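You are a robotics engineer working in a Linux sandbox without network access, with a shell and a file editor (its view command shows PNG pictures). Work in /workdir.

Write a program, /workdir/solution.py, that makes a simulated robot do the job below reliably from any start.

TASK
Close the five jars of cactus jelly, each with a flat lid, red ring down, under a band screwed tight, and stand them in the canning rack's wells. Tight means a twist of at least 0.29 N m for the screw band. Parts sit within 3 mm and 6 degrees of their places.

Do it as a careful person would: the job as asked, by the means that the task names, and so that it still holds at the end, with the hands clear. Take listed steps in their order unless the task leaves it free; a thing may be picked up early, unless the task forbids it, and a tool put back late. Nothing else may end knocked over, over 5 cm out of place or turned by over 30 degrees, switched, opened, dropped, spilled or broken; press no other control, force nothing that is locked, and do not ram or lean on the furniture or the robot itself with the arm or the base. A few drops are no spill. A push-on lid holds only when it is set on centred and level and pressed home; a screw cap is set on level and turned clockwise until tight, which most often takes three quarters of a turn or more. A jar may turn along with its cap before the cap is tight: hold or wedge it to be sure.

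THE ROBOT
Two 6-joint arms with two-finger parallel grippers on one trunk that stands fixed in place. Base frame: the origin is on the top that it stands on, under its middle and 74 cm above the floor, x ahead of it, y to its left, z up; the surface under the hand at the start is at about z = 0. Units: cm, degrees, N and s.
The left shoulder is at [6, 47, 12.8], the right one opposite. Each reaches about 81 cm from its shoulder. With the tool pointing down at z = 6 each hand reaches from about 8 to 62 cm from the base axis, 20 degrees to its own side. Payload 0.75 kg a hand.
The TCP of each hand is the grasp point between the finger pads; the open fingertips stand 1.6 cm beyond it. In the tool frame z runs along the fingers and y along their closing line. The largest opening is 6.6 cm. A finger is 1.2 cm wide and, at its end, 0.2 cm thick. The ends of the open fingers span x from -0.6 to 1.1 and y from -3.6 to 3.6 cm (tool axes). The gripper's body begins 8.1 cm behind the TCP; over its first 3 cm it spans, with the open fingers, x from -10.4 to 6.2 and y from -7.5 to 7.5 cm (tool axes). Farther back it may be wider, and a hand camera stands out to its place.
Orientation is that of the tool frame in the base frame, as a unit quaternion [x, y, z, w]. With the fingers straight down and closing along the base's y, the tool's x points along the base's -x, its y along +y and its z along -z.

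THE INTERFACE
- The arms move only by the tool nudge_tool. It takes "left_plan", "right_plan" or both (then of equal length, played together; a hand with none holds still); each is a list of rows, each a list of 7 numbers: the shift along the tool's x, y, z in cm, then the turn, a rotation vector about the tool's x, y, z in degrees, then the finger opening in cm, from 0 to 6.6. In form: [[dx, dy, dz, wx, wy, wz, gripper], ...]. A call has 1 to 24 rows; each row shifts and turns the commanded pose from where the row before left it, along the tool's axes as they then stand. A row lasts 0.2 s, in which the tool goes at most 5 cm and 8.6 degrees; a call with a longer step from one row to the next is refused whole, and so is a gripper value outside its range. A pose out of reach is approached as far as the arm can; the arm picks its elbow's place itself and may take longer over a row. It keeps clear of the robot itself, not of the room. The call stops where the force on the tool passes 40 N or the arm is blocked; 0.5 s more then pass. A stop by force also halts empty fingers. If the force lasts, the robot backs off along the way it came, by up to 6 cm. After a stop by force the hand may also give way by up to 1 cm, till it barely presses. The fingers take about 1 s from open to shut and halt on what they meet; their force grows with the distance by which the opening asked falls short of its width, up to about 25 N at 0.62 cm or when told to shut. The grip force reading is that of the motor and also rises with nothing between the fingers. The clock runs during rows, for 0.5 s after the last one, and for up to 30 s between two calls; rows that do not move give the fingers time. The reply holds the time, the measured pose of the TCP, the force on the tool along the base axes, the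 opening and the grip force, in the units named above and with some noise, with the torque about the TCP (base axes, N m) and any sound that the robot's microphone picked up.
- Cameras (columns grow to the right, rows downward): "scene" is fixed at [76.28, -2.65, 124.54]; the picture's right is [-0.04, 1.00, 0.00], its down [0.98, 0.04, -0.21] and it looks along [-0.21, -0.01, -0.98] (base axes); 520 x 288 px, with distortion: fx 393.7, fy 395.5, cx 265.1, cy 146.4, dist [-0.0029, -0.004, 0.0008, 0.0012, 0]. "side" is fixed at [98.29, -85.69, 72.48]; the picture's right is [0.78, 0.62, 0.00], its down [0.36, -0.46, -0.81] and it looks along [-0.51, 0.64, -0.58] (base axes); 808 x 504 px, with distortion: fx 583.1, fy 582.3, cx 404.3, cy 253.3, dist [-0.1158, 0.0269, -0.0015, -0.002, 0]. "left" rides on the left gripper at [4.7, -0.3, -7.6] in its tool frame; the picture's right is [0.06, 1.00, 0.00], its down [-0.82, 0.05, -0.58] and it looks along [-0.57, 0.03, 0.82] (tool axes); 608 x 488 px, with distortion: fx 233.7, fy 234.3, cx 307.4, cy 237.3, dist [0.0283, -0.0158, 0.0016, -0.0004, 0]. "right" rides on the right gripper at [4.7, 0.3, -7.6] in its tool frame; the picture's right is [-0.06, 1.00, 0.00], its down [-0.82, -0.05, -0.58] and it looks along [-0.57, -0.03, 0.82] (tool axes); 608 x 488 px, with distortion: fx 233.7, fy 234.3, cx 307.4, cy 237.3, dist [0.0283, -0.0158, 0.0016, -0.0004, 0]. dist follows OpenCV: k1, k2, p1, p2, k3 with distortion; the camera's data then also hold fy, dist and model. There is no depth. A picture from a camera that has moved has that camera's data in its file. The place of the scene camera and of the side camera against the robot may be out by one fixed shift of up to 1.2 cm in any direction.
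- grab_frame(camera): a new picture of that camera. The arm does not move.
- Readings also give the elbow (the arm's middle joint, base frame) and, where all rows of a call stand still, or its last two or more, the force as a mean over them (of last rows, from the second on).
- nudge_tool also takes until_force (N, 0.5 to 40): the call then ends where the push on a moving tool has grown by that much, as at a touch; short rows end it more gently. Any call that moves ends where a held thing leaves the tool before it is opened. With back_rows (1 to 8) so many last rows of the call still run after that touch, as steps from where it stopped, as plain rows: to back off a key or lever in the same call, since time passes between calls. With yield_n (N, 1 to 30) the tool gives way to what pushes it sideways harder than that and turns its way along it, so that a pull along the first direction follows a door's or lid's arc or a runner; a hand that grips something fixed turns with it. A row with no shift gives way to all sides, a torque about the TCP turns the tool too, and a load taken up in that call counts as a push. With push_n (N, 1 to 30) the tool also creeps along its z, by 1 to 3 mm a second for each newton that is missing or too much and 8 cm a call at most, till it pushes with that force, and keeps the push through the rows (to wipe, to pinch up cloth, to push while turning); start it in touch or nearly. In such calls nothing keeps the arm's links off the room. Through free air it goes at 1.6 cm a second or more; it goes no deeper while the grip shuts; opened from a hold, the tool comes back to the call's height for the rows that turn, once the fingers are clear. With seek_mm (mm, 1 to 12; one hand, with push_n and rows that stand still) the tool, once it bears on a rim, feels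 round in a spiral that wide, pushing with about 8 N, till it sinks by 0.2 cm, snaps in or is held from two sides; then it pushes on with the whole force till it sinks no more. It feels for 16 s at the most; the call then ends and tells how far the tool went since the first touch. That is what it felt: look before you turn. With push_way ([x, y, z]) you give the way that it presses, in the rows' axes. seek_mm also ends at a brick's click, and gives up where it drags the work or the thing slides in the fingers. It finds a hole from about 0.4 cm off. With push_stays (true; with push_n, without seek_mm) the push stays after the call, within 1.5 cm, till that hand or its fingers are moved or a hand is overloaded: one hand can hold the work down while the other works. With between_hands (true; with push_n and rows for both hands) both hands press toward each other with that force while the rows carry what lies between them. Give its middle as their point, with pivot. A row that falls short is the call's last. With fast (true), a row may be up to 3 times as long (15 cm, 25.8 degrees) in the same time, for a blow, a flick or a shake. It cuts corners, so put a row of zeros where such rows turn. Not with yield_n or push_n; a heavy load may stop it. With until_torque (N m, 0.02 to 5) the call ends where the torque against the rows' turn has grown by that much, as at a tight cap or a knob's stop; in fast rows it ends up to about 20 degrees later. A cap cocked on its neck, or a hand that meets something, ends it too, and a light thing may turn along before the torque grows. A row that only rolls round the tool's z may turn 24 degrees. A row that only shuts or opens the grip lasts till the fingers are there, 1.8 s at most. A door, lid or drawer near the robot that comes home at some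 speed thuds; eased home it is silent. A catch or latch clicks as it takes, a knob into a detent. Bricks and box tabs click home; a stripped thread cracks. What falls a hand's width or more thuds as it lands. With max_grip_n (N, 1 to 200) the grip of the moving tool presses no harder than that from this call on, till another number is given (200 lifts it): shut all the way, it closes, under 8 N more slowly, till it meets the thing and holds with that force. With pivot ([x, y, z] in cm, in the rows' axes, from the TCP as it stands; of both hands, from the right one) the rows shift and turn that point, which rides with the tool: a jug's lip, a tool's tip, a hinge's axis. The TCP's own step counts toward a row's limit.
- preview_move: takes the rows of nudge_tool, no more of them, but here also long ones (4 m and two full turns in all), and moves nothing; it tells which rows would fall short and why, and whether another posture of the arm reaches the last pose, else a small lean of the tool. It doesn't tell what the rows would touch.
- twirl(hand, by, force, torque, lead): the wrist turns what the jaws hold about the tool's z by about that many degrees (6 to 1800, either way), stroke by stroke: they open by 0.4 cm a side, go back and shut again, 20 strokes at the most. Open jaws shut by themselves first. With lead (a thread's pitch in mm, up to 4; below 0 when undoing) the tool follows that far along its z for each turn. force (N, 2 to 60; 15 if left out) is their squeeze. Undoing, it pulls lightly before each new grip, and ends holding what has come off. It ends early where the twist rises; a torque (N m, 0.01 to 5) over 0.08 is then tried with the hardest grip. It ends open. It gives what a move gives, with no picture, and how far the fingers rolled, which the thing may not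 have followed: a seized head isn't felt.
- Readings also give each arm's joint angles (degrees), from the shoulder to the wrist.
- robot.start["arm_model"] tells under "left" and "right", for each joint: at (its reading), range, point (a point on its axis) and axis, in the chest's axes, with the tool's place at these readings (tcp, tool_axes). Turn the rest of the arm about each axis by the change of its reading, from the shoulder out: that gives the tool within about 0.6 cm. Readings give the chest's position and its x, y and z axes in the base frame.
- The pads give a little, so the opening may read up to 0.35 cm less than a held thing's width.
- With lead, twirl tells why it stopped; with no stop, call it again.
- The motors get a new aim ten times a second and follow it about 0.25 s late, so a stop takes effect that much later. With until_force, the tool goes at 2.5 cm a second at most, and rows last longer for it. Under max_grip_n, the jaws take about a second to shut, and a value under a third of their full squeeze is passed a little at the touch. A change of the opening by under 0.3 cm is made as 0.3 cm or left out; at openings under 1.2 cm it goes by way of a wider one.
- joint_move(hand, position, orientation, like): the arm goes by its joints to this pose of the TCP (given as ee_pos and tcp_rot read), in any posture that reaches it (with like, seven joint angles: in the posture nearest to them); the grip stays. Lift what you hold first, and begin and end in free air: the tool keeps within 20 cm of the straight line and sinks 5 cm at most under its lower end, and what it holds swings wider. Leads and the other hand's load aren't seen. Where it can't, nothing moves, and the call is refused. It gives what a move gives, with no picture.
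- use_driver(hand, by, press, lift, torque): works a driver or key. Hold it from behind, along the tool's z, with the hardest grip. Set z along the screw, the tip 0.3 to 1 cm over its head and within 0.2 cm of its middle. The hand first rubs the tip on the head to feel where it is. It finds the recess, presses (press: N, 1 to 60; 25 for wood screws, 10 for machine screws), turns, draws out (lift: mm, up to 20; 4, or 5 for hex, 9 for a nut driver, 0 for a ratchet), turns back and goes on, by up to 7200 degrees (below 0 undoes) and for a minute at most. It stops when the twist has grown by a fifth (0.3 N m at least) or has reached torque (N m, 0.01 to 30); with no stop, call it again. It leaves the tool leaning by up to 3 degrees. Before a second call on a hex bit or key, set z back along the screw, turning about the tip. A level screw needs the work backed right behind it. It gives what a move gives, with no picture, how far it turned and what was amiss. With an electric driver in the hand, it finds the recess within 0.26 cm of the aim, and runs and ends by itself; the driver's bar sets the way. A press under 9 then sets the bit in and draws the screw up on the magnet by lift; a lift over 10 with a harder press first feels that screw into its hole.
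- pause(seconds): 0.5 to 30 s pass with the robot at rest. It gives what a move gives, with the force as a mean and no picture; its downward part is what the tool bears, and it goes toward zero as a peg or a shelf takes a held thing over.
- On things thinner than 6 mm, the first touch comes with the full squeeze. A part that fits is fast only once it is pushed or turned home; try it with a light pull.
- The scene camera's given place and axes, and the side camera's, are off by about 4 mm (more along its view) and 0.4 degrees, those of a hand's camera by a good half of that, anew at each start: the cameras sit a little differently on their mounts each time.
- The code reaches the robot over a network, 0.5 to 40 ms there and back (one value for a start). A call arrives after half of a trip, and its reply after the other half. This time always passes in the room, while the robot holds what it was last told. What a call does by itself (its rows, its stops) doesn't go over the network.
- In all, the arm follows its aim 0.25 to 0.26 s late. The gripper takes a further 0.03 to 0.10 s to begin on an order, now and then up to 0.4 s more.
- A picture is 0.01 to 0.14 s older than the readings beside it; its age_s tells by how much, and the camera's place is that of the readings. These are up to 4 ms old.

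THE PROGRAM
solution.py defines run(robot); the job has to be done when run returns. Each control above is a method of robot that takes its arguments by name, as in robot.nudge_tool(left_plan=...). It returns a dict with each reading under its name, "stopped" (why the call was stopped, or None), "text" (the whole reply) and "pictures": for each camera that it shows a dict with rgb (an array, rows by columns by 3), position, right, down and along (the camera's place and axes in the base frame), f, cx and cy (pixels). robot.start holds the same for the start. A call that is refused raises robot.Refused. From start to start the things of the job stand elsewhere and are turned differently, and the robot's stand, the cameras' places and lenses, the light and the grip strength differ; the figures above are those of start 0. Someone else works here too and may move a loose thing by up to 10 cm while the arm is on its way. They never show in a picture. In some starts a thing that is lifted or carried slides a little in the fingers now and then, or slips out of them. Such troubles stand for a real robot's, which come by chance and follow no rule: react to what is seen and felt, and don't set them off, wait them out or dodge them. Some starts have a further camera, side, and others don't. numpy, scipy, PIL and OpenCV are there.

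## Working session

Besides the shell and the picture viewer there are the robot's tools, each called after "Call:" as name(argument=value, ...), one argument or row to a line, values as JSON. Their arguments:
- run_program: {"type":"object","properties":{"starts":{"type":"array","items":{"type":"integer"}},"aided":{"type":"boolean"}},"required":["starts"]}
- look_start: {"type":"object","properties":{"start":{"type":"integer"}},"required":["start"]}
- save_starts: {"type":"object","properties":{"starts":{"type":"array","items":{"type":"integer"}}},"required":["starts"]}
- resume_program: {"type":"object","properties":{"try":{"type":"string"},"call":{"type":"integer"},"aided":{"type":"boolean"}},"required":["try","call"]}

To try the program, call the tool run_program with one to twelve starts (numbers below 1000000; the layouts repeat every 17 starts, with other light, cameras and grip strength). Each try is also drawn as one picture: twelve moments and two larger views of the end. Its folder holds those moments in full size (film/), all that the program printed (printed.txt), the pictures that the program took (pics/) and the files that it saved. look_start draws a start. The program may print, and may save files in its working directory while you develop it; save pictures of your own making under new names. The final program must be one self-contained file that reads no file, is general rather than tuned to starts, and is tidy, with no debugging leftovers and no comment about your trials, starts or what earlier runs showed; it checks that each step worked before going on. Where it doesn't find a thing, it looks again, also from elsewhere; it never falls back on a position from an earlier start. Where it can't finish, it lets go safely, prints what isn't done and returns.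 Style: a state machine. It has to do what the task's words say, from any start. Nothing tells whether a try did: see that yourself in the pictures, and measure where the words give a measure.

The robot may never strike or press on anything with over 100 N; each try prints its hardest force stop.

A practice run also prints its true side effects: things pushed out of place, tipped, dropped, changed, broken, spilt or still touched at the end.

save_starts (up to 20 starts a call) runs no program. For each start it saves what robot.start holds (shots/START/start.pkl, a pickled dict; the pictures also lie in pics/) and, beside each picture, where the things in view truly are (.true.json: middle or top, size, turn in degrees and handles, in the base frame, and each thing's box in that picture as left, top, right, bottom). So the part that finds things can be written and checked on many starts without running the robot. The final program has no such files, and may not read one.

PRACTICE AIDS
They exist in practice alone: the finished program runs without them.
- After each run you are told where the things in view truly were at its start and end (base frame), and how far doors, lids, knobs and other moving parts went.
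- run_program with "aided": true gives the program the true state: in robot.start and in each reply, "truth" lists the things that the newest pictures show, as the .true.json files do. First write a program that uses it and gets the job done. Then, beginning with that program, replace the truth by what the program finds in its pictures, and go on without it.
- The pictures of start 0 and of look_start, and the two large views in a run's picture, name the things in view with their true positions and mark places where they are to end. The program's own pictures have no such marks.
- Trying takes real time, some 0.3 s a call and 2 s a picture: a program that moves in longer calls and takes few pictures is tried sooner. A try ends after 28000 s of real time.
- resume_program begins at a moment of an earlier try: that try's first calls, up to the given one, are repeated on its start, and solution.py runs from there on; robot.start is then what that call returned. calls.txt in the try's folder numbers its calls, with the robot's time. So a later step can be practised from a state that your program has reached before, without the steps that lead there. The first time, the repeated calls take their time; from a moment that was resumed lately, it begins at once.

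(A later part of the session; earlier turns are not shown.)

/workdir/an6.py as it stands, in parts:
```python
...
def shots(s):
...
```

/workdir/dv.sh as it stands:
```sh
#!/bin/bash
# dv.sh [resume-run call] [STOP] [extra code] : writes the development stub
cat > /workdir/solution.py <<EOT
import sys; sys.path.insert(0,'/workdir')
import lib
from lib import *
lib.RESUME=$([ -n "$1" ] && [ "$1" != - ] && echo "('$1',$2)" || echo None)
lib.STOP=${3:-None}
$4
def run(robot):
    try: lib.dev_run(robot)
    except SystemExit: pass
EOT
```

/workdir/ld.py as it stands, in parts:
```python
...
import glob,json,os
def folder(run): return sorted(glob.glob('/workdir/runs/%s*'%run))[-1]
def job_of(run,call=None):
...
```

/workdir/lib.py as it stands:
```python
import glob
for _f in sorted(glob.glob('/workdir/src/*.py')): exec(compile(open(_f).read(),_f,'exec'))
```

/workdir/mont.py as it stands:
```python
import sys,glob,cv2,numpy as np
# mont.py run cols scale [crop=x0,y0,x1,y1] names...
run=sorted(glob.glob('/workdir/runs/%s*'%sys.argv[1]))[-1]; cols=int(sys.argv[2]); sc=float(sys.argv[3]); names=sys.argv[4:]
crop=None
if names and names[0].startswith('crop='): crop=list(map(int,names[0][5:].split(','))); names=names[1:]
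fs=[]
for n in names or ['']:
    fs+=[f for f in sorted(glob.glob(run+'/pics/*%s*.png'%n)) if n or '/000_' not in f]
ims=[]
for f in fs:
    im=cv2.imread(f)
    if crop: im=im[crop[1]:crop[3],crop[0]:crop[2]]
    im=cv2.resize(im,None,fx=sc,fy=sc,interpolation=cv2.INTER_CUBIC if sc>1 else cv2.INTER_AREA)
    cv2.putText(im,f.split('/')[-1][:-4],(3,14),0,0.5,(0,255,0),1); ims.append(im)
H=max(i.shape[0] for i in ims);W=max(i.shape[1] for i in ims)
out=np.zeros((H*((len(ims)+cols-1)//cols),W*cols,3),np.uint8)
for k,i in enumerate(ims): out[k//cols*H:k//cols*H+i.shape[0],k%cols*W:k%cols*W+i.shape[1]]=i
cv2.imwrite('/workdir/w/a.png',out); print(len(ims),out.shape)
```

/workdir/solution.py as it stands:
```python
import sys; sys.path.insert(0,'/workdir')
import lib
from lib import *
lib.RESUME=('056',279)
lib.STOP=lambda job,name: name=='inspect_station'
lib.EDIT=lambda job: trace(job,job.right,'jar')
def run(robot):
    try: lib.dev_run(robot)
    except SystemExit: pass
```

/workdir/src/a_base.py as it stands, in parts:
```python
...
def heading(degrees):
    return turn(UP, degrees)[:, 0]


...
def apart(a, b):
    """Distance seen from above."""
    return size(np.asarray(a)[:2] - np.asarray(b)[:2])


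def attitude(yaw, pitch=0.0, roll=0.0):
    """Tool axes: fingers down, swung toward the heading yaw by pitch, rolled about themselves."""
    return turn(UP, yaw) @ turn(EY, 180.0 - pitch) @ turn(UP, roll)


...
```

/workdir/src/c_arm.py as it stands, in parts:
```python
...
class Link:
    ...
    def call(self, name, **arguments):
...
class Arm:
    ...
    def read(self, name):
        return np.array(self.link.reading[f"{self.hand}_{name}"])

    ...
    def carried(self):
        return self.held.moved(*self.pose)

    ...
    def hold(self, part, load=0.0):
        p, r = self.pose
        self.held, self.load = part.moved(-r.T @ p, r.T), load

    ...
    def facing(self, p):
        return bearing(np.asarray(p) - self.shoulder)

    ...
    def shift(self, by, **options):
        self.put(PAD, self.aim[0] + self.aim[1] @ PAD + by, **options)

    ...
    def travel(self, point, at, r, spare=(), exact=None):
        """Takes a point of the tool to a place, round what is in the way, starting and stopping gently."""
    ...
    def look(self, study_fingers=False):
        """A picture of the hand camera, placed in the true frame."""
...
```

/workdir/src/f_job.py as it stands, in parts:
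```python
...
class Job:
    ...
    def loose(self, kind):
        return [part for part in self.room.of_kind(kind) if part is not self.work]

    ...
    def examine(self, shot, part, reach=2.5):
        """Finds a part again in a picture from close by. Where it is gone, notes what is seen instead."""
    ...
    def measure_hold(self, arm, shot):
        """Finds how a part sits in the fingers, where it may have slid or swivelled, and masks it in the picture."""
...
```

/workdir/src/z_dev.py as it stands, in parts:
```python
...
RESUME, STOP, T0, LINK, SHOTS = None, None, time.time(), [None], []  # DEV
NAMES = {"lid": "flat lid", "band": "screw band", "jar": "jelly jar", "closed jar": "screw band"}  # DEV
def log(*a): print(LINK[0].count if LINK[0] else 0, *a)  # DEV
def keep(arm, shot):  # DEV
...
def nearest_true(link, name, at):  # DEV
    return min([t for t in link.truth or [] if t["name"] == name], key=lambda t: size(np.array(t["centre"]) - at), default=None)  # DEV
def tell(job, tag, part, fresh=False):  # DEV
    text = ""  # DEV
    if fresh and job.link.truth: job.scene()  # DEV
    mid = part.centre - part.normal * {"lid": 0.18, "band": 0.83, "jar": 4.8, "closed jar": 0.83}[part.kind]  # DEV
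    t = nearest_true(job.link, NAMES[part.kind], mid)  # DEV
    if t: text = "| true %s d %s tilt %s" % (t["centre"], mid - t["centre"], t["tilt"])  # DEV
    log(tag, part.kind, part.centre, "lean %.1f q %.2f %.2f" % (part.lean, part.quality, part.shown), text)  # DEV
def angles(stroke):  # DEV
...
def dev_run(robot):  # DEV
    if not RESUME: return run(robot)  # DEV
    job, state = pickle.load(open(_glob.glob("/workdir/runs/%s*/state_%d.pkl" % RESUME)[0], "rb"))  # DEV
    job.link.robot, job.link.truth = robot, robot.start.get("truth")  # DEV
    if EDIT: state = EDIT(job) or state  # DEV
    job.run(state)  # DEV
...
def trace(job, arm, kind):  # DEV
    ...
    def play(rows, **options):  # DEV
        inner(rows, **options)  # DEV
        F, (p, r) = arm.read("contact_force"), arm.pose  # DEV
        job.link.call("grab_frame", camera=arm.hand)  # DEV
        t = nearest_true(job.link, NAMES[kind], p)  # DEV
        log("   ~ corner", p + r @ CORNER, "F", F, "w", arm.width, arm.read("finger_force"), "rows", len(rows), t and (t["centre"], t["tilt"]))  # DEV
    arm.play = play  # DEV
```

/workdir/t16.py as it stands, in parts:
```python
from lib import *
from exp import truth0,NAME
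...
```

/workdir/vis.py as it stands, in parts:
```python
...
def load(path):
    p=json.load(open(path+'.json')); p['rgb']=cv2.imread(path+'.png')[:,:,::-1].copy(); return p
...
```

```bash
cd /workdir && python - <<'E'
s=open('src/z_dev.py').read()
s=s.replace('def log(*a): print(LINK[0].count if LINK[0] else 0, *a)  # DEV','''def log(*a):  # DEV
    with open("log.txt", "a") as f: _print(LINK[0].count if LINK[0] else 0, *a, file=f)  # DEV
import builtins; _print = builtins.print  # DEV
def print(*a):  # DEV
    log(*a)  # DEV
    if not str(a[0]).startswith("  !"): _print(LINK[0].count if LINK[0] else 0, *a)  # DEV''')
open('src/z_dev.py','w').write(s)
E
sed -i 's/^from lib import \*$/from lib import *; import builtins; print=builtins.print/' ld.py exp.py t16.py
python - <<'E'
import json
print([t for t in json.load(open('/workdir/shots/15/pics/000_scene.true.json'))['things'] if t['name']=='jelly jar'])
E
./dv.sh - - None '
def collect(job,name):
    if name!="choose_station": return False
    lying=[t for t in job.link.robot.start["truth"] if t["name"]=="jelly jar" and t["tilt"]>45]
    if not lying: return False
    R=job.make_way_for(job.right)
    for t in lying:
        at=np.array(t["centre"]); log("lying",t)
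        for d,p,roll in ((24,15,0),(17,10,0),(17,12,80)):
            R.view(at,d,p,roll); log("view",d,p,roll,nearest_true(job.link,"jelly jar",at))
    R.park(); job.scene()
    return True
lib.STOP=collect'
```

```text
[{'name': 'jelly jar', 'centre': [31.8, -34.9, 5.8], 'size': [6.8, 6.8, 9.6], 'yaw': 115.0, 'tilt': 0, 'foot_top_z': [1.0, 10.6], 'box': [156, 134, 183, 162]}, {'name': 'jelly jar', 'centre': [47.0, -23.3, 5.8], 'size': [6.8, 6.8, 9.6], 'yaw': -22.0, 'tilt': 0, 'foot_top_z': [1.0, 10.6], 'box': [210, 165, 234, 191]}, {'name': 'jelly jar', 'centre': [56.6, -48.6, 5.8], 'size': [6.8, 6.8, 9.6], 'yaw': -134.0, 'tilt': 0, 'foot_top_z': [1.0, 10.6], 'box': [139, 229, 170, 254]}, {'name': 'jelly jar', 'centre': [44.9, -58.4, 3.4], 'size': [6.8, 6.8, 9.6], 'yaw': -177.0, 'tilt': 90, 'foot_top_z': [-1.4, 8.2], 'box': [94, 202, 134, 235]}, {'name': 'jelly jar', 'centre': [33.1, -58.5, 3.4], 'size': [6.8, 6.8, 9.6], 'yaw': 1.0, 'tilt': 90, 'foot_top_z': [-1.4, 8.2], 'box': [82, 167, 121, 199]}]
```

Call:
run_program(
  starts=[0,4,7,11,15,1],
  aided=true,
)

```text
start 0: the program ran to its end; ended at 141 s after 73 calls; force stops 0; side effects: none; picture: runs/058_start0/film.png
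truly, at the start (base frame, cm): canning rack middle [45.5, -4.0, 1.9], turned 92.0 degrees; jelly jar middle [60.8, -47.2, 5.8], turned -63.0 degrees; flat lid middle [59.2, 17.0, 2.4], turned 89.0 degrees; jelly jar middle [55.9, -27.6, 5.8], turned 163.0 degrees; flat lid middle [59.3, 27.4, 2.4], turned 89.0 degrees; jelly jar middle [45.8, -31.3, 5.8], turned 0.0 degrees; flat lid middle [59.4, 37.8, 2.4], turned 89.0 degrees; jelly jar middle [32.1, -56.2, 3.4], turned 2.0 degrees; flat lid middle [59.5, 48.2, 2.4], turned 89.0 degrees; jelly jar middle [35.0, -34.8, 5.8], turned -8.0 degrees; flat lid middle [48.2, 22.3, 2.4], turned 89.0 degrees; screw band middle [37.2, 17.2, 1.8], turned 89.0 degrees; screw band middle [35.6, 28.2, 1.8], turned -80.0 degrees; screw band middle [37.4, 38.0, 1.8], turned 89.0 degrees; screw band middle [32.9, 51.1, 1.5], turned 91.0 degrees; screw band middle [48.4, 44.2, 1.8], turned 45.0 degrees
truly, at the end (base frame, cm): canning rack middle [45.5, -4.0, 1.9], turned 92.0 degrees; jelly jar middle [60.8, -47.2, 5.8], turned -63.0 degrees; flat lid middle [59.2, 17.0, 2.4], turned 89.0 degrees; jelly jar middle [55.9, -27.6, 5.8], turned 163.0 degrees; flat lid middle [59.3, 27.4, 2.4], turned 89.0 degrees; jelly jar middle [45.8, -31.3, 5.8], turned 0.0 degrees; flat lid middle [59.4, 37.8, 2.4], turned 89.0 degrees; jelly jar middle [32.1, -56.2, 3.4], turned 2.0 degrees; flat lid middle [59.5, 48.2, 2.4], turned 89.0 degrees; jelly jar middle [35.0, -34.8, 5.8], turned -8.0 degrees; flat lid middle [48.2, 22.3, 2.4], turned 89.0 degrees; screw band middle [37.2, 17.2, 1.8], turned 89.0 degrees; screw band middle [35.6, 28.2, 1.8], turned -80.0 degrees; screw band middle [37.4, 38.0, 1.8], turned 89.0 degrees; screw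 band middle [32.9, 51.1, 1.5], turned 91.0 degrees; screw band middle [48.4, 44.2, 1.8], turned 45.0 degrees

start 4: the program ran to its end; ended at 142 s after 73 calls; force stops 0; side effects: none; picture: runs/058_start4/film.png
truly, at the start (base frame, cm): canning rack middle [48.2, -8.7, 1.9], turned 89.0 degrees; jelly jar middle [50.2, -28.9, 5.8], turned -85.0 degrees; flat lid middle [62.1, 10.5, 2.4], turned 88.0 degrees; jelly jar middle [43.3, -47.5, 5.8], turned -151.0 degrees; flat lid middle [62.5, 20.8, 2.4], turned 88.0 degrees; jelly jar middle [67.0, -29.1, 5.8], turned -114.0 degrees; flat lid middle [63.0, 31.2, 2.4], turned 88.0 degrees; jelly jar middle [64.4, -62.7, 3.4], turned 6.0 degrees; flat lid middle [63.4, 41.6, 2.4], turned 88.0 degrees; jelly jar middle [40.5, -29.8, 5.8], turned -89.0 degrees; flat lid middle [51.3, 16.1, 2.4], turned 88.0 degrees; screw band middle [40.1, 11.4, 1.8], turned 88.0 degrees; screw band middle [42.7, 20.8, 1.8], turned 170.0 degrees; screw band middle [41.0, 32.1, 1.8], turned 88.0 degrees; screw band middle [38.7, 43.9, 1.8], turned -144.0 degrees; screw band middle [52.4, 47.4, 1.6], turned -34.0 degrees
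truly, at the end (base frame, cm): canning rack middle [48.2, -8.7, 1.9], turned 89.0 degrees; jelly jar middle [50.2, -28.9, 5.8], turned -85.0 degrees; flat lid middle [62.1, 10.5, 2.4], turned 88.0 degrees; jelly jar middle [43.3, -47.5, 5.8], turned -151.0 degrees; flat lid middle [62.5, 20.8, 2.4], turned 88.0 degrees; jelly jar middle [67.0, -29.1, 5.8], turned -114.0 degrees; flat lid middle [63.0, 31.2, 2.4], turned 88.0 degrees; jelly jar middle [64.4, -62.7, 3.4], turned 6.0 degrees; flat lid middle [63.4, 41.6, 2.4], turned 88.0 degrees; jelly jar middle [40.5, -29.8, 5.8], turned -89.0 degrees; flat lid middle [51.3, 16.1, 2.4], turned 88.0 degrees; screw band middle [40.1, 11.4, 1.8], turned 88.0 degrees; screw band middle [42.7, 20.8, 1.8], turned 170.0 degrees; screw band middle [41.0, 32.1, 1.8], turned 88.0 degrees; screw band middle [38.7, 43.9, 1.8], turned -144.0 degrees; screw band middle [52.4, 47.4, 1.6], turned -34.0 degrees

start 7: the program ran to its end; ended at 142 s after 73 calls; force stops 0; side effects: none; picture: runs/058_start7/film.png
truly, at the start (base frame, cm): canning rack middle [49.3, -11.5, 1.9], turned 84.0 degrees; jelly jar middle [52.9, -35.5, 5.8], turned 135.0 degrees; flat lid middle [62.4, 11.2, 2.4], turned 88.0 degrees; jelly jar middle [67.9, -33.0, 5.8], turned -100.0 degrees; flat lid middle [62.7, 21.6, 2.4], turned 88.0 degrees; jelly jar middle [51.3, -53.7, 5.8], turned 16.0 degrees; flat lid middle [63.0, 32.0, 2.4], turned 88.0 degrees; jelly jar middle [42.1, -47.2, 5.8], turned 172.0 degrees; flat lid middle [63.3, 42.4, 2.4], turned 88.0 degrees; jelly jar middle [28.3, -37.9, 3.4], turned 91.0 degrees; flat lid middle [51.6, 16.7, 2.4], turned 88.0 degrees; screw band middle [39.5, 34.6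, 1.8], turned 151.0 degrees; screw band middle [40.3, 13.5, 1.8], turned 47.0 degrees; screw band middle [50.6, 26.4, 1.8], turned 11.0 degrees; screw band middle [51.4, 47.2, 1.8], turned -169.0 degrees; screw band middle [52.2, 37.5, 1.8], turned 88.0 degrees
truly, at the end (base frame, cm): canning rack middle [49.3, -11.5, 1.9], turned 84.0 degrees; jelly jar middle [52.9, -35.5, 5.8], turned 135.0 degrees; flat lid middle [62.4, 11.2, 2.4], turned 88.0 degrees; jelly jar middle [67.9, -33.0, 5.8], turned -100.0 degrees; flat lid middle [62.7, 21.6, 2.4], turned 88.0 degrees; jelly jar middle [51.3, -53.7, 5.8], turned 16.0 degrees; flat lid middle [63.0, 32.0, 2.4], turned 88.0 degrees; jelly jar middle [42.1, -47.2, 5.8], turned 172.0 degrees; flat lid middle [63.3, 42.4, 2.4], turned 88.0 degrees; jelly jar middle [28.3, -37.9, 3.4], turned 91.0 degrees; flat lid middle [51.6, 16.7, 2.4], turned 88.0 degrees; screw band middle [39.5, 34.6, 1.8], turned 151.0 degrees; screw band middle [40.3, 13.5, 1.8], turned 47.0 degrees; screw band middle [50.6, 26.4, 1.8], turned 11.0 degrees; screw band middle [51.4, 47.2, 1.8], turned -169.0 degrees; screw band middle [52.2, 37.5, 1.8], turned 88.0 degrees

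start 11: the program ran to its end; ended at 153 s after 79 calls; force stops 0; side effects: none; picture: runs/058_start11/film.png
truly, at the start (base frame, cm): canning rack middle [53.7, -10.9, 1.9], turned 87.0 degrees; jelly jar middle [64.4, -48.0, 5.8], turned 137.0 degrees; flat lid middle [65.1, 10.1, 2.4], turned 91.0 degrees; jelly jar middle [59.3, -36.6, 5.8], turned 138.0 degrees; flat lid middle [65.0, 20.5, 2.4], turned 91.0 degrees; jelly jar middle [51.9, -53.3, 5.8], turned -60.0 degrees; flat lid middle [64.9, 30.9, 2.4], turned 91.0 degrees; jelly jar middle [27.3, -53.0, 3.4], turned 97.0 degrees; flat lid middle [64.7, 41.3, 2.4], turned 91.0 degrees; jelly jar middle [41.9, -37.3, 5.8], turned 129.0 degrees; flat lid middle [54.0, 15.2, 2.4], turned 91.0 degrees; screw band middle [43.1, 9.8, 1.8], turned 91.0 degrees; screw band middle [43.0, 20.2, 1.8], turned 91.0 degrees; screw band middle [42.9, 30.6, 1.8], turned 91.0 degrees; screw band middle [39.1, 45.8, 1.5], turned -143.0 degrees; screw band middle [52.1, 43.3, 1.8], turned -2.0 degrees
truly, at the end (base frame, cm): canning rack middle [53.7, -10.9, 1.9], turned 87.0 degrees; jelly jar middle [64.4, -48.0, 5.8], turned 137.0 degrees; flat lid middle [65.1, 10.1, 2.4], turned 91.0 degrees; jelly jar middle [59.3, -36.6, 5.8], turned 138.0 degrees; flat lid middle [65.0, 20.5, 2.4], turned 91.0 degrees; jelly jar middle [51.9, -53.3, 5.8], turned -60.0 degrees; flat lid middle [64.9, 30.9, 2.4], turned 91.0 degrees; jelly jar middle [27.3, -53.0, 3.4], turned 97.0 degrees; flat lid middle [64.7, 41.3, 2.4], turned 91.0 degrees; jelly jar middle [41.9, -37.3, 5.8], turned 129.0 degrees; flat lid middle [54.0, 15.2, 2.4], turned 91.0 degrees; screw band middle [43.1, 9.8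, 1.8], turned 91.0 degrees; screw band middle [43.0, 20.2, 1.8], turned 91.0 degrees; screw band middle [42.9, 30.6, 1.8], turned 91.0 degrees; screw band middle [39.1, 45.8, 1.5], turned -143.0 degrees; screw band middle [52.1, 43.3, 1.8], turned -2.0 degrees

start 15: the program ran to its end; ended at 150 s after 79 calls; force stops 0; side effects: none; picture: runs/058_start15/film.png
truly, at the start (base frame, cm): canning rack middle [47.9, -4.5, 1.9], turned 91.0 degrees; jelly jar middle [31.8, -34.9, 5.8], turned 115.0 degrees; flat lid middle [60.5, 16.0, 2.4], turned 92.0 degrees; jelly jar middle [47.0, -23.3, 5.8], turned -22.0 degrees; flat lid middle [60.1, 26.4, 2.4], turned 92.0 degrees; jelly jar middle [56.6, -48.6, 5.8], turned -134.0 degrees; flat lid middle [59.6, 36.8, 2.4], turned 92.0 degrees; jelly jar middle [44.9, -58.4, 3.4], turned -177.0 degrees; flat lid middle [59.2, 47.2, 2.4], turned 92.0 degrees; jelly jar middle [33.1, -58.5, 3.4], turned 1.0 degrees; flat lid middle [49.3, 20.7, 2.4], turned 92.0 degrees; screw band middle [38.5, 15.0, 1.8], turned 92.0 degrees; screw band middle [38.1, 25.4, 1.8], turned 92.0 degrees; screw band middle [37.8, 38.3, 1.8], turned 86.0 degrees; screw band middle [30.8, 51.1, 1.4], turned -2.0 degrees; screw band middle [41.9, 49.5, 1.8], turned 66.0 degrees
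truly, at the end (base frame, cm): canning rack middle [47.9, -4.5, 1.9], turned 91.0 degrees; jelly jar middle [31.8, -34.9, 5.8], turned 115.0 degrees; flat lid middle [60.5, 16.0, 2.4], turned 92.0 degrees; jelly jar middle [47.0, -23.3, 5.8], turned -22.0 degrees; flat lid middle [60.1, 26.4, 2.4], turned 92.0 degrees; jelly jar middle [56.6, -48.6, 5.8], turned -134.0 degrees; flat lid middle [59.6, 36.8, 2.4], turned 92.0 degrees; jelly jar middle [44.9, -58.4, 3.4], turned -177.0 degrees; flat lid middle [59.2, 47.2, 2.4], turned 92.0 degrees; jelly jar middle [33.1, -58.5, 3.4], turned 1.0 degrees; flat lid middle [49.3, 20.7, 2.4], turned 92.0 degrees; screw band middle [38.5, 15.0, 1.8], turned 92.0 degrees; screw band middle [38.1, 25.4, 1.8], turned 92.0 degrees; screw band middle [37.8, 38.3, 1.8], turned 86.0 degrees; screw band middle [30.8, 51.1, 1.4], turned -2.0 degrees; screw band middle [41.9, 49.5, 1.8], turned 66.0 degrees

start 1: the program ran to its end; ended at 309 s after 204 calls; force stops 0; side effects: none; picture: runs/058_start1/film.png
truly, at the start (base frame, cm): canning rack middle [51.0, -10.0, 1.9], turned 90.0 degrees; jelly jar middle [47.8, -53.2, 5.8], turned 123.0 degrees; flat lid middle [63.2, 10.9, 2.4], turned 89.0 degrees; jelly jar middle [63.3, -47.1, 5.8], turned 151.0 degrees; flat lid middle [63.4, 21.3, 2.4], turned 89.0 degrees; jelly jar middle [51.7, -39.6, 5.8], turned 93.0 degrees; flat lid middle [63.6, 31.7, 2.4], turned 89.0 degrees; jelly jar middle [37.9, -53.9, 5.8], turned -5.0 degrees; flat lid middle [63.8, 42.1, 2.4], turned 89.0 degrees; jelly jar middle [36.1, -38.5, 5.8], turned 103.0 degrees; flat lid middle [52.3, 16.4, 2.4], turned 89.0 degrees; screw band middle [39.3, 8.8,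 1.8], turned 162.0 degrees; screw band middle [36.3, 21.0, 1.8], turned -144.0 degrees; screw band middle [41.6, 32.2, 1.8], turned 89.0 degrees; screw band middle [42.0, 47.5, 1.7], turned -160.0 degrees; screw band middle [52.7, 37.2, 1.8], turned 89.0 degrees
truly, at the end (base frame, cm): canning rack middle [51.0, -10.0, 1.9], turned 90.0 degrees; jelly jar middle [47.8, -53.2, 5.8], turned 123.0 degrees; flat lid middle [63.2, 10.9, 2.4], turned 89.0 degrees; jelly jar middle [63.3, -47.1, 5.8], turned 151.0 degrees; flat lid middle [63.4, 21.3, 2.4], turned 89.0 degrees; jelly jar middle [39.7, 10.3, 5.8], turned 127.0 degrees; flat lid middle [63.6, 31.7, 2.4], turned 89.0 degrees; jelly jar middle [37.9, -53.9, 5.8], turned -5.0 degrees; flat lid middle [63.8, 42.1, 2.4], turned 89.0 degrees; jelly jar middle [36.1, -38.5, 5.8], turned 103.0 degrees; flat lid middle [41.6, 8.4, 10.8], turned 154.0 degrees; screw band middle [49.8, 25.4, 1.8], turned -173.0 degrees; screw band middle [36.3, 21.0, 1.8], turned -144.0 degrees; screw band middle [41.6, 32.2, 1.8], turned 89.0 degrees; screw band middle [42.0, 47.5, 1.7], turned -160.0 degrees; screw band middle [52.7, 37.2, 1.8], turned 89.0 degrees
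78 Trouble: the fingers have missed the jar's neck
90 Trouble: the fingers have missed the jar's neck
141 Trouble: the fingers have missed the lid
173 Trouble: stopped in row 1 (left hand): the held thing left the tool
179 Trouble: the left hand has no room to take the next part
183 Trouble: the left hand has no room to take the next part
187 Trouble: the left hand has no room to take the next part
191 Trouble: the left hand has no room to take the next part
195 Trouble: the left hand has no room to take the next part
199 Trouble: the left hand has no room to take the next part
203 Trouble: the left hand has no room to take the next part
204 Not done: 5 of the jars do not stand closed in the rack.
```

```bash
cd /workdir; ls -l --time-style=full-iso runs/058*/log.txt | cut -c30-; ls -l --time-style=full-iso runs/058*/state_0.pkl | cut -c30-; grep -v " new " runs/058_start1/log.txt | cut -c1-175 | head -80
```

```text
 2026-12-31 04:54:33.712935222 +0000 runs/058_start0/log.txt
 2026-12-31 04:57:47.172043611 +0000 runs/058_start1/log.txt
 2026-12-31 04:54:55.571139399 +0000 runs/058_start11/log.txt
 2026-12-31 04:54:37.245368871 +0000 runs/058_start15/log.txt
 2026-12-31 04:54:34.350741214 +0000 runs/058_start4/log.txt
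 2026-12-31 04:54:42.877338056 +0000 runs/058_start7/log.txt
7 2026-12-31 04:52:01.690569593 +0000 runs/058_start0/state_0.pkl
3 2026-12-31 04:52:01.685400554 +0000 runs/058_start1/state_0.pkl
9 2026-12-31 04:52:20.569780438 +0000 runs/058_start11/state_0.pkl
2 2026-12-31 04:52:02.161510725 +0000 runs/058_start15/state_0.pkl
8 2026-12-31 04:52:02.278954678 +0000 runs/058_start4/state_0.pkl
1 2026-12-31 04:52:20.714865539 +0000 runs/058_start7/state_0.pkl
0 == survey t 0 real 0
26 calibrated left 56 [-0.    0.36  0.14 -2.85 -2.19 -0.53 -0.   -0.    0.36 -0.16  0.05 -0.15 -0.05  0.03  0.01] [0.27 0.18 0.27 0.32 0.33] 5 -34.5
50 calibrated right 40 [-0.    0.27 -0.   -1.03  1.3  -1.11  0.   -0.    0.25 -0.01  0.1  -0.04 -0.11 -0.13 -0.02] [0.15 0.19 0.35 0.12 0.14] 5 36.0
51 scene shift [ 0.02 -1.01  0.  ] [ 50.97 -10.41   0.  ]
51    left -1.73 -36.88
51    right -0.30 35.33
51 == choose_station t 108 real 119
51 station [39.72 10.08  1.  ] 15
51 == next_step t 108 real 122
51 == take_band t 108 real 122
53 examine band [39.51  8.7   2.83] lean 0.6 q 0.59 1.00 | true [39.3, 8.8, 1.8] d [ 0.21 -0.11  0.2 ] tilt 0
59 hold band q 0.90 0.56 moved [-0.31  0.1   0.18] 2.2 w 0.74 32.2 ahead/up [-0.61  0.53]
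59 hold band [39.45  8.79  6.27] lean 2.8 q 0.90 0.56 | true [39.3, 8.9, 5.2] d [ 0.19 -0.11  0.24] tilt 2
59 == put_aside t 121 real 136
63 hold band q 0.71 0.55 moved [ 0.03 -0.   -0.09] 2.2 w 0.72 31.5 ahead/up [-0.56  0.34]
63 hold band [50.22 25.17  5.48] lean 2.0 q 0.71 0.55 | true [49.8, 25.5, 4.6] d [ 0.4  -0.31  0.05] tilt 1
67 == next_step t 132 real 151
67 == take_jar t 132 real 151
70 examine jar [ 51.29 -39.98  10.54] lean 0.3 q 0.98 1.00 | true [51.7, -39.6, 5.8] d [-0.43 -0.4  -0.06] tilt 0
73 examine jar [ 51.43 -39.95  10.59] lean 0.5 q 0.68 1.00 | true [51.7, -39.6, 5.8] d [-0.24 -0.38 -0.01] tilt 0
78 Trouble: the fingers have missed the jar's neck
78 == regroup t 149 real 169
81 == take_stock t 153 real 174
81 == next_step t 153 real 174
81 == take_jar t 153 real 174
84 examine jar [ 50.79 -39.68  10.58] lean 0.5 q 0.96 1.00 | true [51.2, -39.3, 5.8] d [-0.43 -0.41 -0.02] tilt 0
87 examine jar [ 50.81 -39.71  10.61] lean 0.1 q 0.66 1.00 | true [51.2, -39.3, 5.8] d [-0.38 -0.41  0.01] tilt 0
90 Trouble: the fingers have missed the jar's neck
90 == regroup t 169 real 190
93 == take_stock t 172 real 194
93 == next_step t 172 real 194
93 == take_jar t 172 real 194
96 examine jar [ 50.81 -39.59  10.56] lean 0.6 q 0.96 1.00 | true [51.2, -39.2, 5.8] d [-0.42 -0.43 -0.04] tilt 0
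99 examine jar [ 50.83 -39.61  10.64] lean 0.1 q 0.63 1.00 | true [51.2, -39.2, 5.8] d [-0.38 -0.42  0.04] tilt 0
109 hold jar q 0.41 0.91 moved [0.21 0.11 0.08] 0.4 w 6.55 30.5 ahead/up [-0.16  1.09]
109 hold jar [ 51.01 -39.62  13.58] lean 0.1 q 0.41 0.91 | true [51.3, -39.2, 8.7] d [-0.29 -0.41  0.08] tilt 0
109 == bring_jar t 192 real 213
114 hold jar q 0.44 0.90 moved [-0.08 -0.04 -0.02] 0.8 w 6.55 31.0 ahead/up [-0.23  1.07]
114 hold jar [39.63 10.09 13.77] lean 1.0 q 0.44 0.90 | true [39.4, 10.3, 8.7] d [ 0.21 -0.3   0.27] tilt 1
120 == inspect_station t 212 real 242
124 work shows jar off 0.26 rise 0.20 lean 0.8
124 top jar [39.97 10.07 10.8 ] lean 0.8 q 0.84 1.00 | true [39.7, 10.3, 5.8] d [ 0.29 -0.29  0.2 ] tilt 0
124 == take_lid t 222 real 249
127 examine lid [52.56 16.    2.64] lean 0.6 q 0.84 1.00 | true [52.3, 16.4, 2.4] d [ 0.26 -0.4   0.06] tilt 0
134 examine lid [52.58 15.96  2.65] lean 0.3 q 0.81 1.00 | true [52.3, 16.4, 2.4] d [ 0.28 -0.44  0.07] tilt 0
141 w 5.99
141 Trouble: the fingers have missed the lid
141 == regroup t 237 real 265
143 == take_stock t 240 real 268
146 work shows jar off 0.05 rise -0.03 lean 0.9
146 top jar [39.99 10.12 10.77] lean 0.9 q 0.82 1.00 | true [39.7, 10.3, 5.8] d [ 0.3  -0.25  0.17] tilt 0
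146 == next_step t 244 real 272
146 == inspect_station t 244 real 272
148 work shows jar off 0.03 rise -0.00 lean 0.7
148 top jar [39.96 10.11 10.79] lean 0.7 q 0.85 1.00 | true [39.7, 10.3, 5.8] d [ 0.26 -0.25  0.19] tilt 0
148 == take_lid t 246 real 274
151 examine lid [52.99 15.63  2.65] lean 0.4 q 0.87 1.00 | true [52.7, 16.0, 2.4] d [ 0.29 -0.37  0.07] tilt 0
158 examine lid [52.98 15.67  2.63] lean 0.3 q 0.77 1.00 | true [52.7, 16.0, 2.4] d [ 0.28 -0.33  0.05] tilt 0
162 hold lid q 0.78 0.94 moved [ 0.06 -0.1   0.08] 0.3 w 6.35 5.4 ahead/up [0.82 0.51]
162 hold lid [53.11 15.64  5.69] lean 0.4 q 0.78 0.94 | true [52.8, 16.0, 5.4] d [ 0.31 -0.36  0.11] tilt 0
162 == set_lid t 260 real 288
166 hold lid q 0.78 0.94 moved [-0.01  0.01  0.01] 0.1 w 6.35 5.4 ahead/up [0.81 0.52]
166 hold lid [40.99  9.1  14.39] lean 0.1 q 0.78 0.94 | true [40.8, 9.3, 14.0] d [ 0.19 -0.2   0.21] tilt 0
166 under it [ 0.02 -0.02 -0.  ] q 0.86 0.65
173   ! stop 173 ['left_ee_pos: [39.09, 11.76, 12.45]', 'left_contact_force: [1.9, -0.9, 0.2]', 'left_gripper_width: 5.64', 'left_elbow: [15.19, 37.39, 40.39]', "left joints a
173 Trouble: stopped in row 1 (left hand): the held thing left the tool
173 == regroup t 272 real 304
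175 == take_stock t 274 real 307
177 work shows lid off 2.66 rise 0.37 lean 0.2
177 top lid [41.83  8.18 11.16] lean 0.2 q 0.88 1.00 | true [41.6, 8.4, 10.8] d [ 0.23 -0.22  0.18] tilt 0
177 == next_step t 276 real 309
177 == inspect_station t 276 real 309
179 work shows lid off 2.68 rise 0.35 lean 0.1
179 top lid [41.88  8.19 11.15] lean 0.1 q 0.86 1.00 | true [41.6, 8.4, 10.8] d [ 0.28 -0.21  0.17] tilt 0
179 == take_lid t 278 real 311
179   ! little room left -inf
179 Trouble: the left hand has no room to take the next part
179 == regroup t 278 real 311
179 == take_stock t 278 real 311
181 work shows lid off 2.70 rise 0.31 lean 0.2
```

```bash
cd /workdir && python - <<'E'
from ld import *
for run in ('055','058_start1/'):
    d=glob.glob('runs/'+run+'*')[0] if run=='055' else 'runs/058_start1'
    print([(s[0],s[1][0],s[6]) for s in pickle.load(open(d+'/shots.pkl','rb')) if s[0]>66])
E
sed -n '73,81p;134,143p;166,174p' runs/058_start1/calls.txt | tr '\n' ';'; grep "! stop" runs/058_start1/log.txt; ls runs/058_start1/pics/*.png | xargs -n1 basename | tail -32 | tr '\n' ' '
```

```text
[(72, 'l', 6.6), (77, 'l', 6.6), (82, 'l', 6.44), (85, 'r', 6.6), (91, 'r', 6.6), (95, 'r', 6.51), (100, 'r', 6.51), (109, 'l', 6.44), (112, 'l', 6.44), (126, 'l', 6.44), (129, 'l', 6.44), (134, 'l', 6.44), (138, 'l', 6.44), (141, 'l', 6.44), (156, 'l', 6.44), (159, 'l', 6.44)]
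[(70, 'r', 6.59), (73, 'r', 6.59), (84, 'r', 6.59), (87, 'r', 6.59), (96, 'r', 6.59), (99, 'r', 6.59), (109, 'r', 6.55), (114, 'r', 6.55), (124, 'l', 6.59), (127, 'l', 6.59), (134, 'l', 6.59), (146, 'l', 6.57), (148, 'l', 6.57), (151, 'l', 6.57), (158, 'l', 6.57), (162, 'l', 6.35), (166, 'l', 6.35), (177, 'l', 6.59), (179, 'l', 6.59), (181, 'l', 6.59), (183, 'l', 6.59), (185, 'l', 6.59), (187, 'l', 6.59), (189, 'l', 6.59), (191, 'l', 6.59), (193, 'l', 6.59), (195, 'l', 6.59), (197, 'l', 6.59), (199, 'l', 6.59), (201, 'l', 6.59), (203, 'l', 6.59)]
73 143.8 s grab_frame;74 145.3 s nudge_tool;75 146.2 s nudge_tool;76 146.8 s nudge_tool;77 148.4 s nudge_tool;78 149.3 s nudge_tool;79 150.0 s nudge_tool;80 150.7 s nudge_tool;81 152.6 s nudge_tool;134 231.1 s grab_frame;135 232.7 s nudge_tool;136 233.4 s nudge_tool;137 234.1 s nudge_tool;138 234.8 s nudge_tool;139 235.5 s nudge_tool;140 236.2 s nudge_tool;141 237.3 s nudge_tool;142 238.2 s nudge_tool;143 240.1 s nudge_tool;166 264.7 s grab_frame;167 266.1 s nudge_tool;168 266.8 s nudge_tool;169 267.5 s nudge_tool;170 268.2 s nudge_tool;171 268.9 s nudge_tool;172 270.2 s nudge_tool;173 271.7 s nudge_tool;174 272.6 s nudge_tool;173   ! stop 173 ['left_ee_pos: [39.09, 11.76, 12.45]', 'left_contact_force: [1.9, -0.9, 0.2]', 'left_gripper_width: 5.64', 'left_elbow: [15.19, 37.39, 40.39]', "left joints allow a turn about the tool's z of: [170.0, -170.0]", 'stopped in row 1 (left hand): the held thing left the tool; the commanded pose is now the measured one'] 1
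080_left.png 089_right.png 093_right.png 105_right.png 109_right.png 119_right.png 123_right.png 134_right.png 140_right.png 151_left.png 154_left.png 162_left.png 175_left.png 177_left.png 180_left.png 188_left.png 192_left.png 196_left.png 208_left.png 210_left.png 212_left.png 214_left.png 217_left.png 219_left.png 221_left.png 223_left.png 225_left.png 227_left.png 229_left.png 232_left.png 234_left.png 236_left.png 
```

```bash
cd /workdir && cat > e1.py <<'E'
from lib import *
def go(job):
    arm=job.left; LINK[0]=job.link
    def g(o,**k):
        arm.opening=o; arm.play([[0,0,0,0,0,0,o]],**k); a=(arm.width,float(arm.read('finger_force')))
        arm.play([[0,0,0,0,0,0,o]]*3); print('  cmd',o,k,a,(arm.width,float(arm.read('finger_force'))))
    for o in (6.29,6.6,6.4,6.6,6.2,6.45,6.6,6.0,6.6): g(o)
    lid=min(job.loose('lid'),key=lambda p:apart(p.centre,job.station))
    yaw=arm.facing(lid.centre); r=attitude(yaw,20); ah=heading(yaw)
    for a,h,cmd,k in ((0.62,0.42,6.28,{}),(0.74,0.42,6.28,{}),(0.5,0.42,6.28,{}),(0.62,0.6,6.28,{}),(0.62,0.42,6.28,dict(max_grip_n=4))):
        arm.travel(CORNER,lid.centre-1.5*ah+3.4*UP,r)
        lid=job.examine(arm.look(),lid)
        arm.put(CORNER,lid.centre-(a+1.2)*ah-h*UP,step=1.2,exact=0.07)
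        lid=job.examine(arm.look(),lid,1.2)
        arm.put(CORNER,lid.centre-a*ah-h*UP,step=0.4)
        p,rr=arm.pose; print('try',a,h,'corner',(lid.centre-p-rr@CORNER)@np.array([ah,rr[:,1],UP]).T)
        g(cmd,**k); arm.hold(lid); arm.shift(1.0*UP,step=0.5)
        for n in range(2):
            sh=arm.look(); ok=job.measure_hold(arm,sh); p,rr=arm.pose
            print('   held',ok,(arm.carried.centre-p-rr@CORNER)@np.array([ah,rr[:,1],UP]).T,'lean %.1f'%arm.carried.lean,arm.width,arm.read('finger_force'))
            if not n: job.link.call('pause',seconds=10)
        arm.shift(-0.7*UP,step=0.25)
        held=arm.held; arm.held=None
        g(6.6,max_grip_n=200)
        sh=arm.look(); t=nearest_true(job.link,'flat lid',lid.centre); print('   after',t['centre'],t['tilt'])
        arm.shift(-0.4*UP,step=0.2,learn=False); arm.shift(-1.5*ah,step=0.4)
    raise SystemExit
E
./dv.sh 058_start1 124 None "import e1; lib.EDIT=e1.go"; sed -i 's|runs/%s\*/state|runs/%s*/state|' src/z_dev.py; ls -d runs/058_start1*
```

```text
runs/058_start1
runs/058_start11
runs/058_start15
```

```bash
cd /workdir && sed -i 's|_glob.glob("/workdir/runs/%s\*/state_%d.pkl" % RESUME)\[0\]|sorted(_glob.glob("/workdir/runs/%s*/state_%d.pkl" % RESUME))[0]|' src/z_dev.py && sed -i "s|def folder(run): return sorted(glob.glob('/workdir/runs/%s\*'%run))\[-1\]|def folder(run): return sorted(glob.glob('/workdir/runs/%s*'%run))[0]|" ld.py && sed -i "s|%sys.argv\[1\]))\[-1\]|%sys.argv[1]))[0]|" mont.py && grep -n "sorted(_glob" src/z_dev.py | cut -c1-120
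```

```text
45:    job, state = pickle.load(open(sorted(_glob.glob("/workdir/runs/%s*/state_%d.pkl" % RESUME))[0], "rb"))  # DEV
```

Call:
resume_program(
  try="058_start1",
  call=124,
  aided=true,
)

```text
start 1: the program crashed; ended at 269 s after 40 calls; force stops 0; side effects: cj lid4 is still touched; picture: runs/059_start1/film.png
truly, at the start (base frame, cm): canning rack middle [51.0, -10.0, 1.9], turned 90.0 degrees; jelly jar middle [47.8, -53.2, 5.8], turned 123.0 degrees; flat lid middle [63.2, 10.9, 2.4], turned 89.0 degrees; jelly jar middle [63.3, -47.1, 5.8], turned 151.0 degrees; flat lid middle [63.4, 21.3, 2.4], turned 89.0 degrees; jelly jar middle [51.7, -39.6, 5.8], turned 93.0 degrees; flat lid middle [63.6, 31.7, 2.4], turned 89.0 degrees; jelly jar middle [37.9, -53.9, 5.8], turned -5.0 degrees; flat lid middle [63.8, 42.1, 2.4], turned 89.0 degrees; jelly jar middle [36.1, -38.5, 5.8], turned 103.0 degrees; flat lid middle [52.3, 16.4, 2.4], turned 89.0 degrees; screw band middle [39.3, 8.8, 1.8], turned 162.0 degrees; screw band middle [36.3, 21.0, 1.8], turned -144.0 degrees; screw band middle [41.6, 32.2, 1.8], turned 89.0 degrees; screw band middle [42.0, 47.5, 1.7], turned -160.0 degrees; screw band middle [52.7, 37.2, 1.8], turned 89.0 degrees
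truly, at the end (base frame, cm): canning rack middle [51.0, -10.0, 1.9], turned 90.0 degrees; jelly jar middle [47.8, -53.2, 5.8], turned 123.0 degrees; flat lid middle [63.2, 10.9, 2.4], turned 89.0 degrees; jelly jar middle [63.3, -47.1, 5.8], turned 151.0 degrees; flat lid middle [63.4, 21.3, 2.4], turned 89.0 degrees; jelly jar middle [39.7, 10.3, 5.8], turned 127.0 degrees; flat lid middle [63.6, 31.7, 2.4], turned 89.0 degrees; jelly jar middle [37.9, -53.9, 5.8], turned -5.0 degrees; flat lid middle [63.8, 42.1, 2.4], turned 89.0 degrees; jelly jar middle [36.1, -38.5, 5.8], turned 103.0 degrees; flat lid middle [51.5, 16.9, 6.4], turned 90.0 degrees; screw band middle [49.8, 25.4, 1.8], turned -173.0 degrees; screw band middle [36.3, 21.0, 1.8], turned -144.0 degrees; screw band middle [41.6, 32.2, 1.8], turned 89.0 degrees; screw band middle [42.0, 47.5, 1.7], turned -160.0 degrees; screw band middle [52.7, 37.2, 1.8], turned 89.0 degrees
126   cmd 6.29 {} (6.31, 0.1) (6.31, 0.0)
128   cmd 6.6 {} (6.59, 0.0) (6.59, 0.1)
130   cmd 6.4 {} (6.59, 0.0) (6.59, 0.1)
132   cmd 6.6 {} (6.59, 0.1) (6.59, 0.0)
134   cmd 6.2 {} (6.19, 0.0) (6.19, 0.1)
136   cmd 6.45 {} (6.19, 0.0) (6.19, 0.1)
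138   cmd 6.6 {} (6.59, 0.0) (6.59, 0.2)
140   cmd 6.0 {} (6.0, 0.1) (6.0, 0.0)
142   cmd 6.6 {} (6.59, 0.0) (6.59, 0.0)
150 try 0.62 0.42 corner [ 0.51 -0.03  0.54]
152   cmd 6.28 {} (6.46, 8.5) (6.46, 8.7)
154    held True [0.49 0.01 0.55] lean 0.5 6.46 8.3
156    held True [0.48 0.01 0.56] lean 0.9 6.46 9.0
159   cmd 6.6 {'max_grip_n': 200} (6.46, 8.1) (6.46, 7.9)
160    after [52.0, 16.5, 2.5] 1
Traceback (most recent call last):
  File "solution.py", line 8, in run
    try: lib.dev_run(robot)
         ~~~~~~~~~~~^^^^^^^
  File "/workdir/src/z_dev.py", line 47, in dev_run
    if EDIT: state = EDIT(job) or state  # DEV
                     ~~~~^^^^^
  File "/workdir/e1.py", line 12, in go
    lid=job.examine(arm.look(),lid)
  File "/workdir/src/f_job.py", line 199, in examine
    raise Trouble(f"the {part.kind} is not where it was")
lib.Trouble: the lid is not where it was
```

```bash
cd /workdir && python - <<'E'
from ld import *
for run in ('056','050','051','052','053','054'):
    d=folder(run)
    try: print(run,[(s[0],s[1][0],s[6]) for s in pickle.load(open(d+'/shots.pkl','rb')) if 100<s[0]<150])
    except Exception as e: print(run,e)
E
cat > e1.py <<'E'
from lib import *
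def go(job):
    arm=job.left; LINK[0]=job.link
    def g(*os,move=0,**k):
        arm.opening=os[-1]; arm.play([[0,0,move*(-1)**i,0,0,0,o] for i,o in enumerate(os)],**k); a=(arm.width,float(arm.read('finger_force')))
        text=[l for l in job.link.reading['text'].split('\n') if ':' not in l[:22] and 'joints allow' not in l]
        print('  cmd',os,move,k,a,text); return arm.width>6.55
    lid=min(job.loose('lid'),key=lambda p:apart(p.centre,job.station))
    yaw=arm.facing(lid.centre); r=attitude(yaw,20); ah=heading(yaw); a,h=0.62,0.42
    arm.travel(CORNER,lid.centre-1.5*ah+3.4*UP,r)
    lid=job.examine(arm.look(),lid)
    arm.put(CORNER,lid.centre-(a+1.2)*ah-h*UP,step=1.2,exact=0.07)
    lid=job.examine(arm.look(),lid,1.2)
    arm.put(CORNER,lid.centre-a*ah-h*UP,step=0.4)
    def reopen():
        for seq in ((6.1,6.6),(5.9,6.6),(5.6,6.6)):
            if arm.width>6.55: return
            g(*seq,max_grip_n=200)
    print('A'); g(6.28); g(6.6) or g(6.6,6.6,move=0.02) or g(6.6,max_grip_n=1) or g(6.6,max_grip_n=200); reopen()
    print('B'); g(6.2); g(6.6); reopen()
    print('C'); g(6.1); g(6.6); reopen()
    print('D'); g(5.7,max_grip_n=4); g(6.6) or g(6.6,max_grip_n=200); reopen()
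    print('E'); g(5.7,max_grip_n=4); g(6.6,6.6,move=0.02,max_grip_n=200); reopen()
    print('F'); g(0.0,max_grip_n=4); g(6.6,max_grip_n=200); reopen()
    print('G'); g(5.7,max_grip_n=8); g(6.6,max_grip_n=200); reopen()
    print('H'); g(5.7,max_grip_n=12); g(6.6,max_grip_n=200); reopen()
    print(job.examine(arm.look(),lid,1.2).centre-lid.centre)
    raise SystemExit
E
```

```text
056 [(112, 'l', 6.44), (128, 'l', 6.6), (131, 'l', 6.6), (136, 'l', 0.76), (141, 'l', 0.76)]
050 [Errno 2] No such file or directory: '/workdir/runs/050_start14/shots.pkl'
051 [(108, 'l', 6.26), (110, 'l', 6.23)]
052 [(109, 'l', 6.35), (112, 'l', 6.35), (125, 'l', 6.6), (127, 'l', 6.6), (130, 'l', 6.6), (135, 'l', 6.51)]
053 [(114, 'l', 6.16)]
054 [(103, 'l', 6.44), (106, 'l', 6.44), (115, 'l', 6.42), (118, 'l', 6.42), (125, 'l', 6.42), (131, 'l', 6.42), (133, 'l', 6.42), (147, 'l', 6.6), (149, 'l', 6.6)]
```

Call:
resume_program(
  try="058_start1",
  call=124,
)

```text
start 1: the program ran to its end; ended at 255 s after 36 calls; force stops 0; side effects: none; picture: runs/060_start1/film.png
truly, at the start (base frame, cm): canning rack middle [51.0, -10.0, 1.9], turned 90.0 degrees; jelly jar middle [47.8, -53.2, 5.8], turned 123.0 degrees; flat lid middle [63.2, 10.9, 2.4], turned 89.0 degrees; jelly jar middle [63.3, -47.1, 5.8], turned 151.0 degrees; flat lid middle [63.4, 21.3, 2.4], turned 89.0 degrees; jelly jar middle [51.7, -39.6, 5.8], turned 93.0 degrees; flat lid middle [63.6, 31.7, 2.4], turned 89.0 degrees; jelly jar middle [37.9, -53.9, 5.8], turned -5.0 degrees; flat lid middle [63.8, 42.1, 2.4], turned 89.0 degrees; jelly jar middle [36.1, -38.5, 5.8], turned 103.0 degrees; flat lid middle [52.3, 16.4, 2.4], turned 89.0 degrees; screw band middle [39.3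, 8.8, 1.8], turned 162.0 degrees; screw band middle [36.3, 21.0, 1.8], turned -144.0 degrees; screw band middle [41.6, 32.2, 1.8], turned 89.0 degrees; screw band middle [42.0, 47.5, 1.7], turned -160.0 degrees; screw band middle [52.7, 37.2, 1.8], turned 89.0 degrees
truly, at the end (base frame, cm): canning rack middle [51.0, -10.0, 1.9], turned 90.0 degrees; jelly jar middle [47.8, -53.2, 5.8], turned 123.0 degrees; flat lid middle [63.2, 10.9, 2.4], turned 89.0 degrees; jelly jar middle [63.3, -47.1, 5.8], turned 151.0 degrees; flat lid middle [63.4, 21.3, 2.4], turned 89.0 degrees; jelly jar middle [39.7, 10.3, 5.8], turned 127.0 degrees; flat lid middle [63.6, 31.7, 2.4], turned 89.0 degrees; jelly jar middle [37.9, -53.9, 5.8], turned -5.0 degrees; flat lid middle [63.8, 42.1, 2.4], turned 89.0 degrees; jelly jar middle [36.1, -38.5, 5.8], turned 103.0 degrees; flat lid middle [52.6, 16.2, 2.4], turned 89.0 degrees; screw band middle [49.8, 25.4, 1.8], turned -173.0 degrees; screw band middle [36.3, 21.0, 1.8], turned -144.0 degrees; screw band middle [41.6, 32.2, 1.8], turned 89.0 degrees; screw band middle [42.0, 47.5, 1.7], turned -160.0 degrees; screw band middle [52.7, 37.2, 1.8], turned 89.0 degrees
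134 A
135   cmd (6.28,) 0 {} (6.48, 5.6) []
136   cmd (6.6,) 0 {} (6.48, 5.0) []
137   cmd (6.6, 6.6) 0.02 {} (6.48, 5.6) []
138   cmd (6.6,) 0 {'max_grip_n': 1} (6.48, 5.4) []
139   cmd (6.6,) 0 {'max_grip_n': 200} (6.48, 5.6) []
140   cmd (6.1, 6.6) 0 {'max_grip_n': 200} (6.59, 0.1) []
140 B
141   cmd (6.2,) 0 {} (6.44, 8.9) []
142   cmd (6.6,) 0 {} (6.44, 9.5) []
143   cmd (6.1, 6.6) 0 {'max_grip_n': 200} (6.59, 0.0) []
143 C
144   cmd (6.1,) 0 {} (6.4, 15.3) []
145   cmd (6.6,) 0 {} (6.59, 0.0) []
145 D
146   cmd (5.7,) 0 {'max_grip_n': 4} (6.48, 5.1) []
147   cmd (6.6,) 0 {} (6.48, 5.4) []
148   cmd (6.6,) 0 {'max_grip_n': 200} (6.48, 5.5) []
149   cmd (6.1, 6.6) 0 {'max_grip_n': 200} (6.59, 0.0) []
149 E
150   cmd (5.7,) 0 {'max_grip_n': 4} (6.44, 5.2) []
151   cmd (6.6, 6.6) 0.02 {'max_grip_n': 200} (6.44, 5.3) []
152   cmd (6.1, 6.6) 0 {'max_grip_n': 200} (6.59, 0.0) []
152 F
153   cmd (0.0,) 0 {'max_grip_n': 4} (6.42, 3.7) []
154   cmd (6.6,) 0 {'max_grip_n': 200} (6.42, 3.9) []
155   cmd (6.1, 6.6) 0 {'max_grip_n': 200} (6.59, 0.2) []
155 G
156   cmd (5.7,) 0 {'max_grip_n': 8} (6.42, 8.7) []
157   cmd (6.6,) 0 {'max_grip_n': 200} (6.59, 0.0) []
157 H
158   cmd (5.7,) 0 {'max_grip_n': 12} (6.38, 10.2) []
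159   cmd (6.6,) 0 {'max_grip_n': 200} (6.59, 0.1) []
160 [ 0.22 -0.16  0.  ]
```

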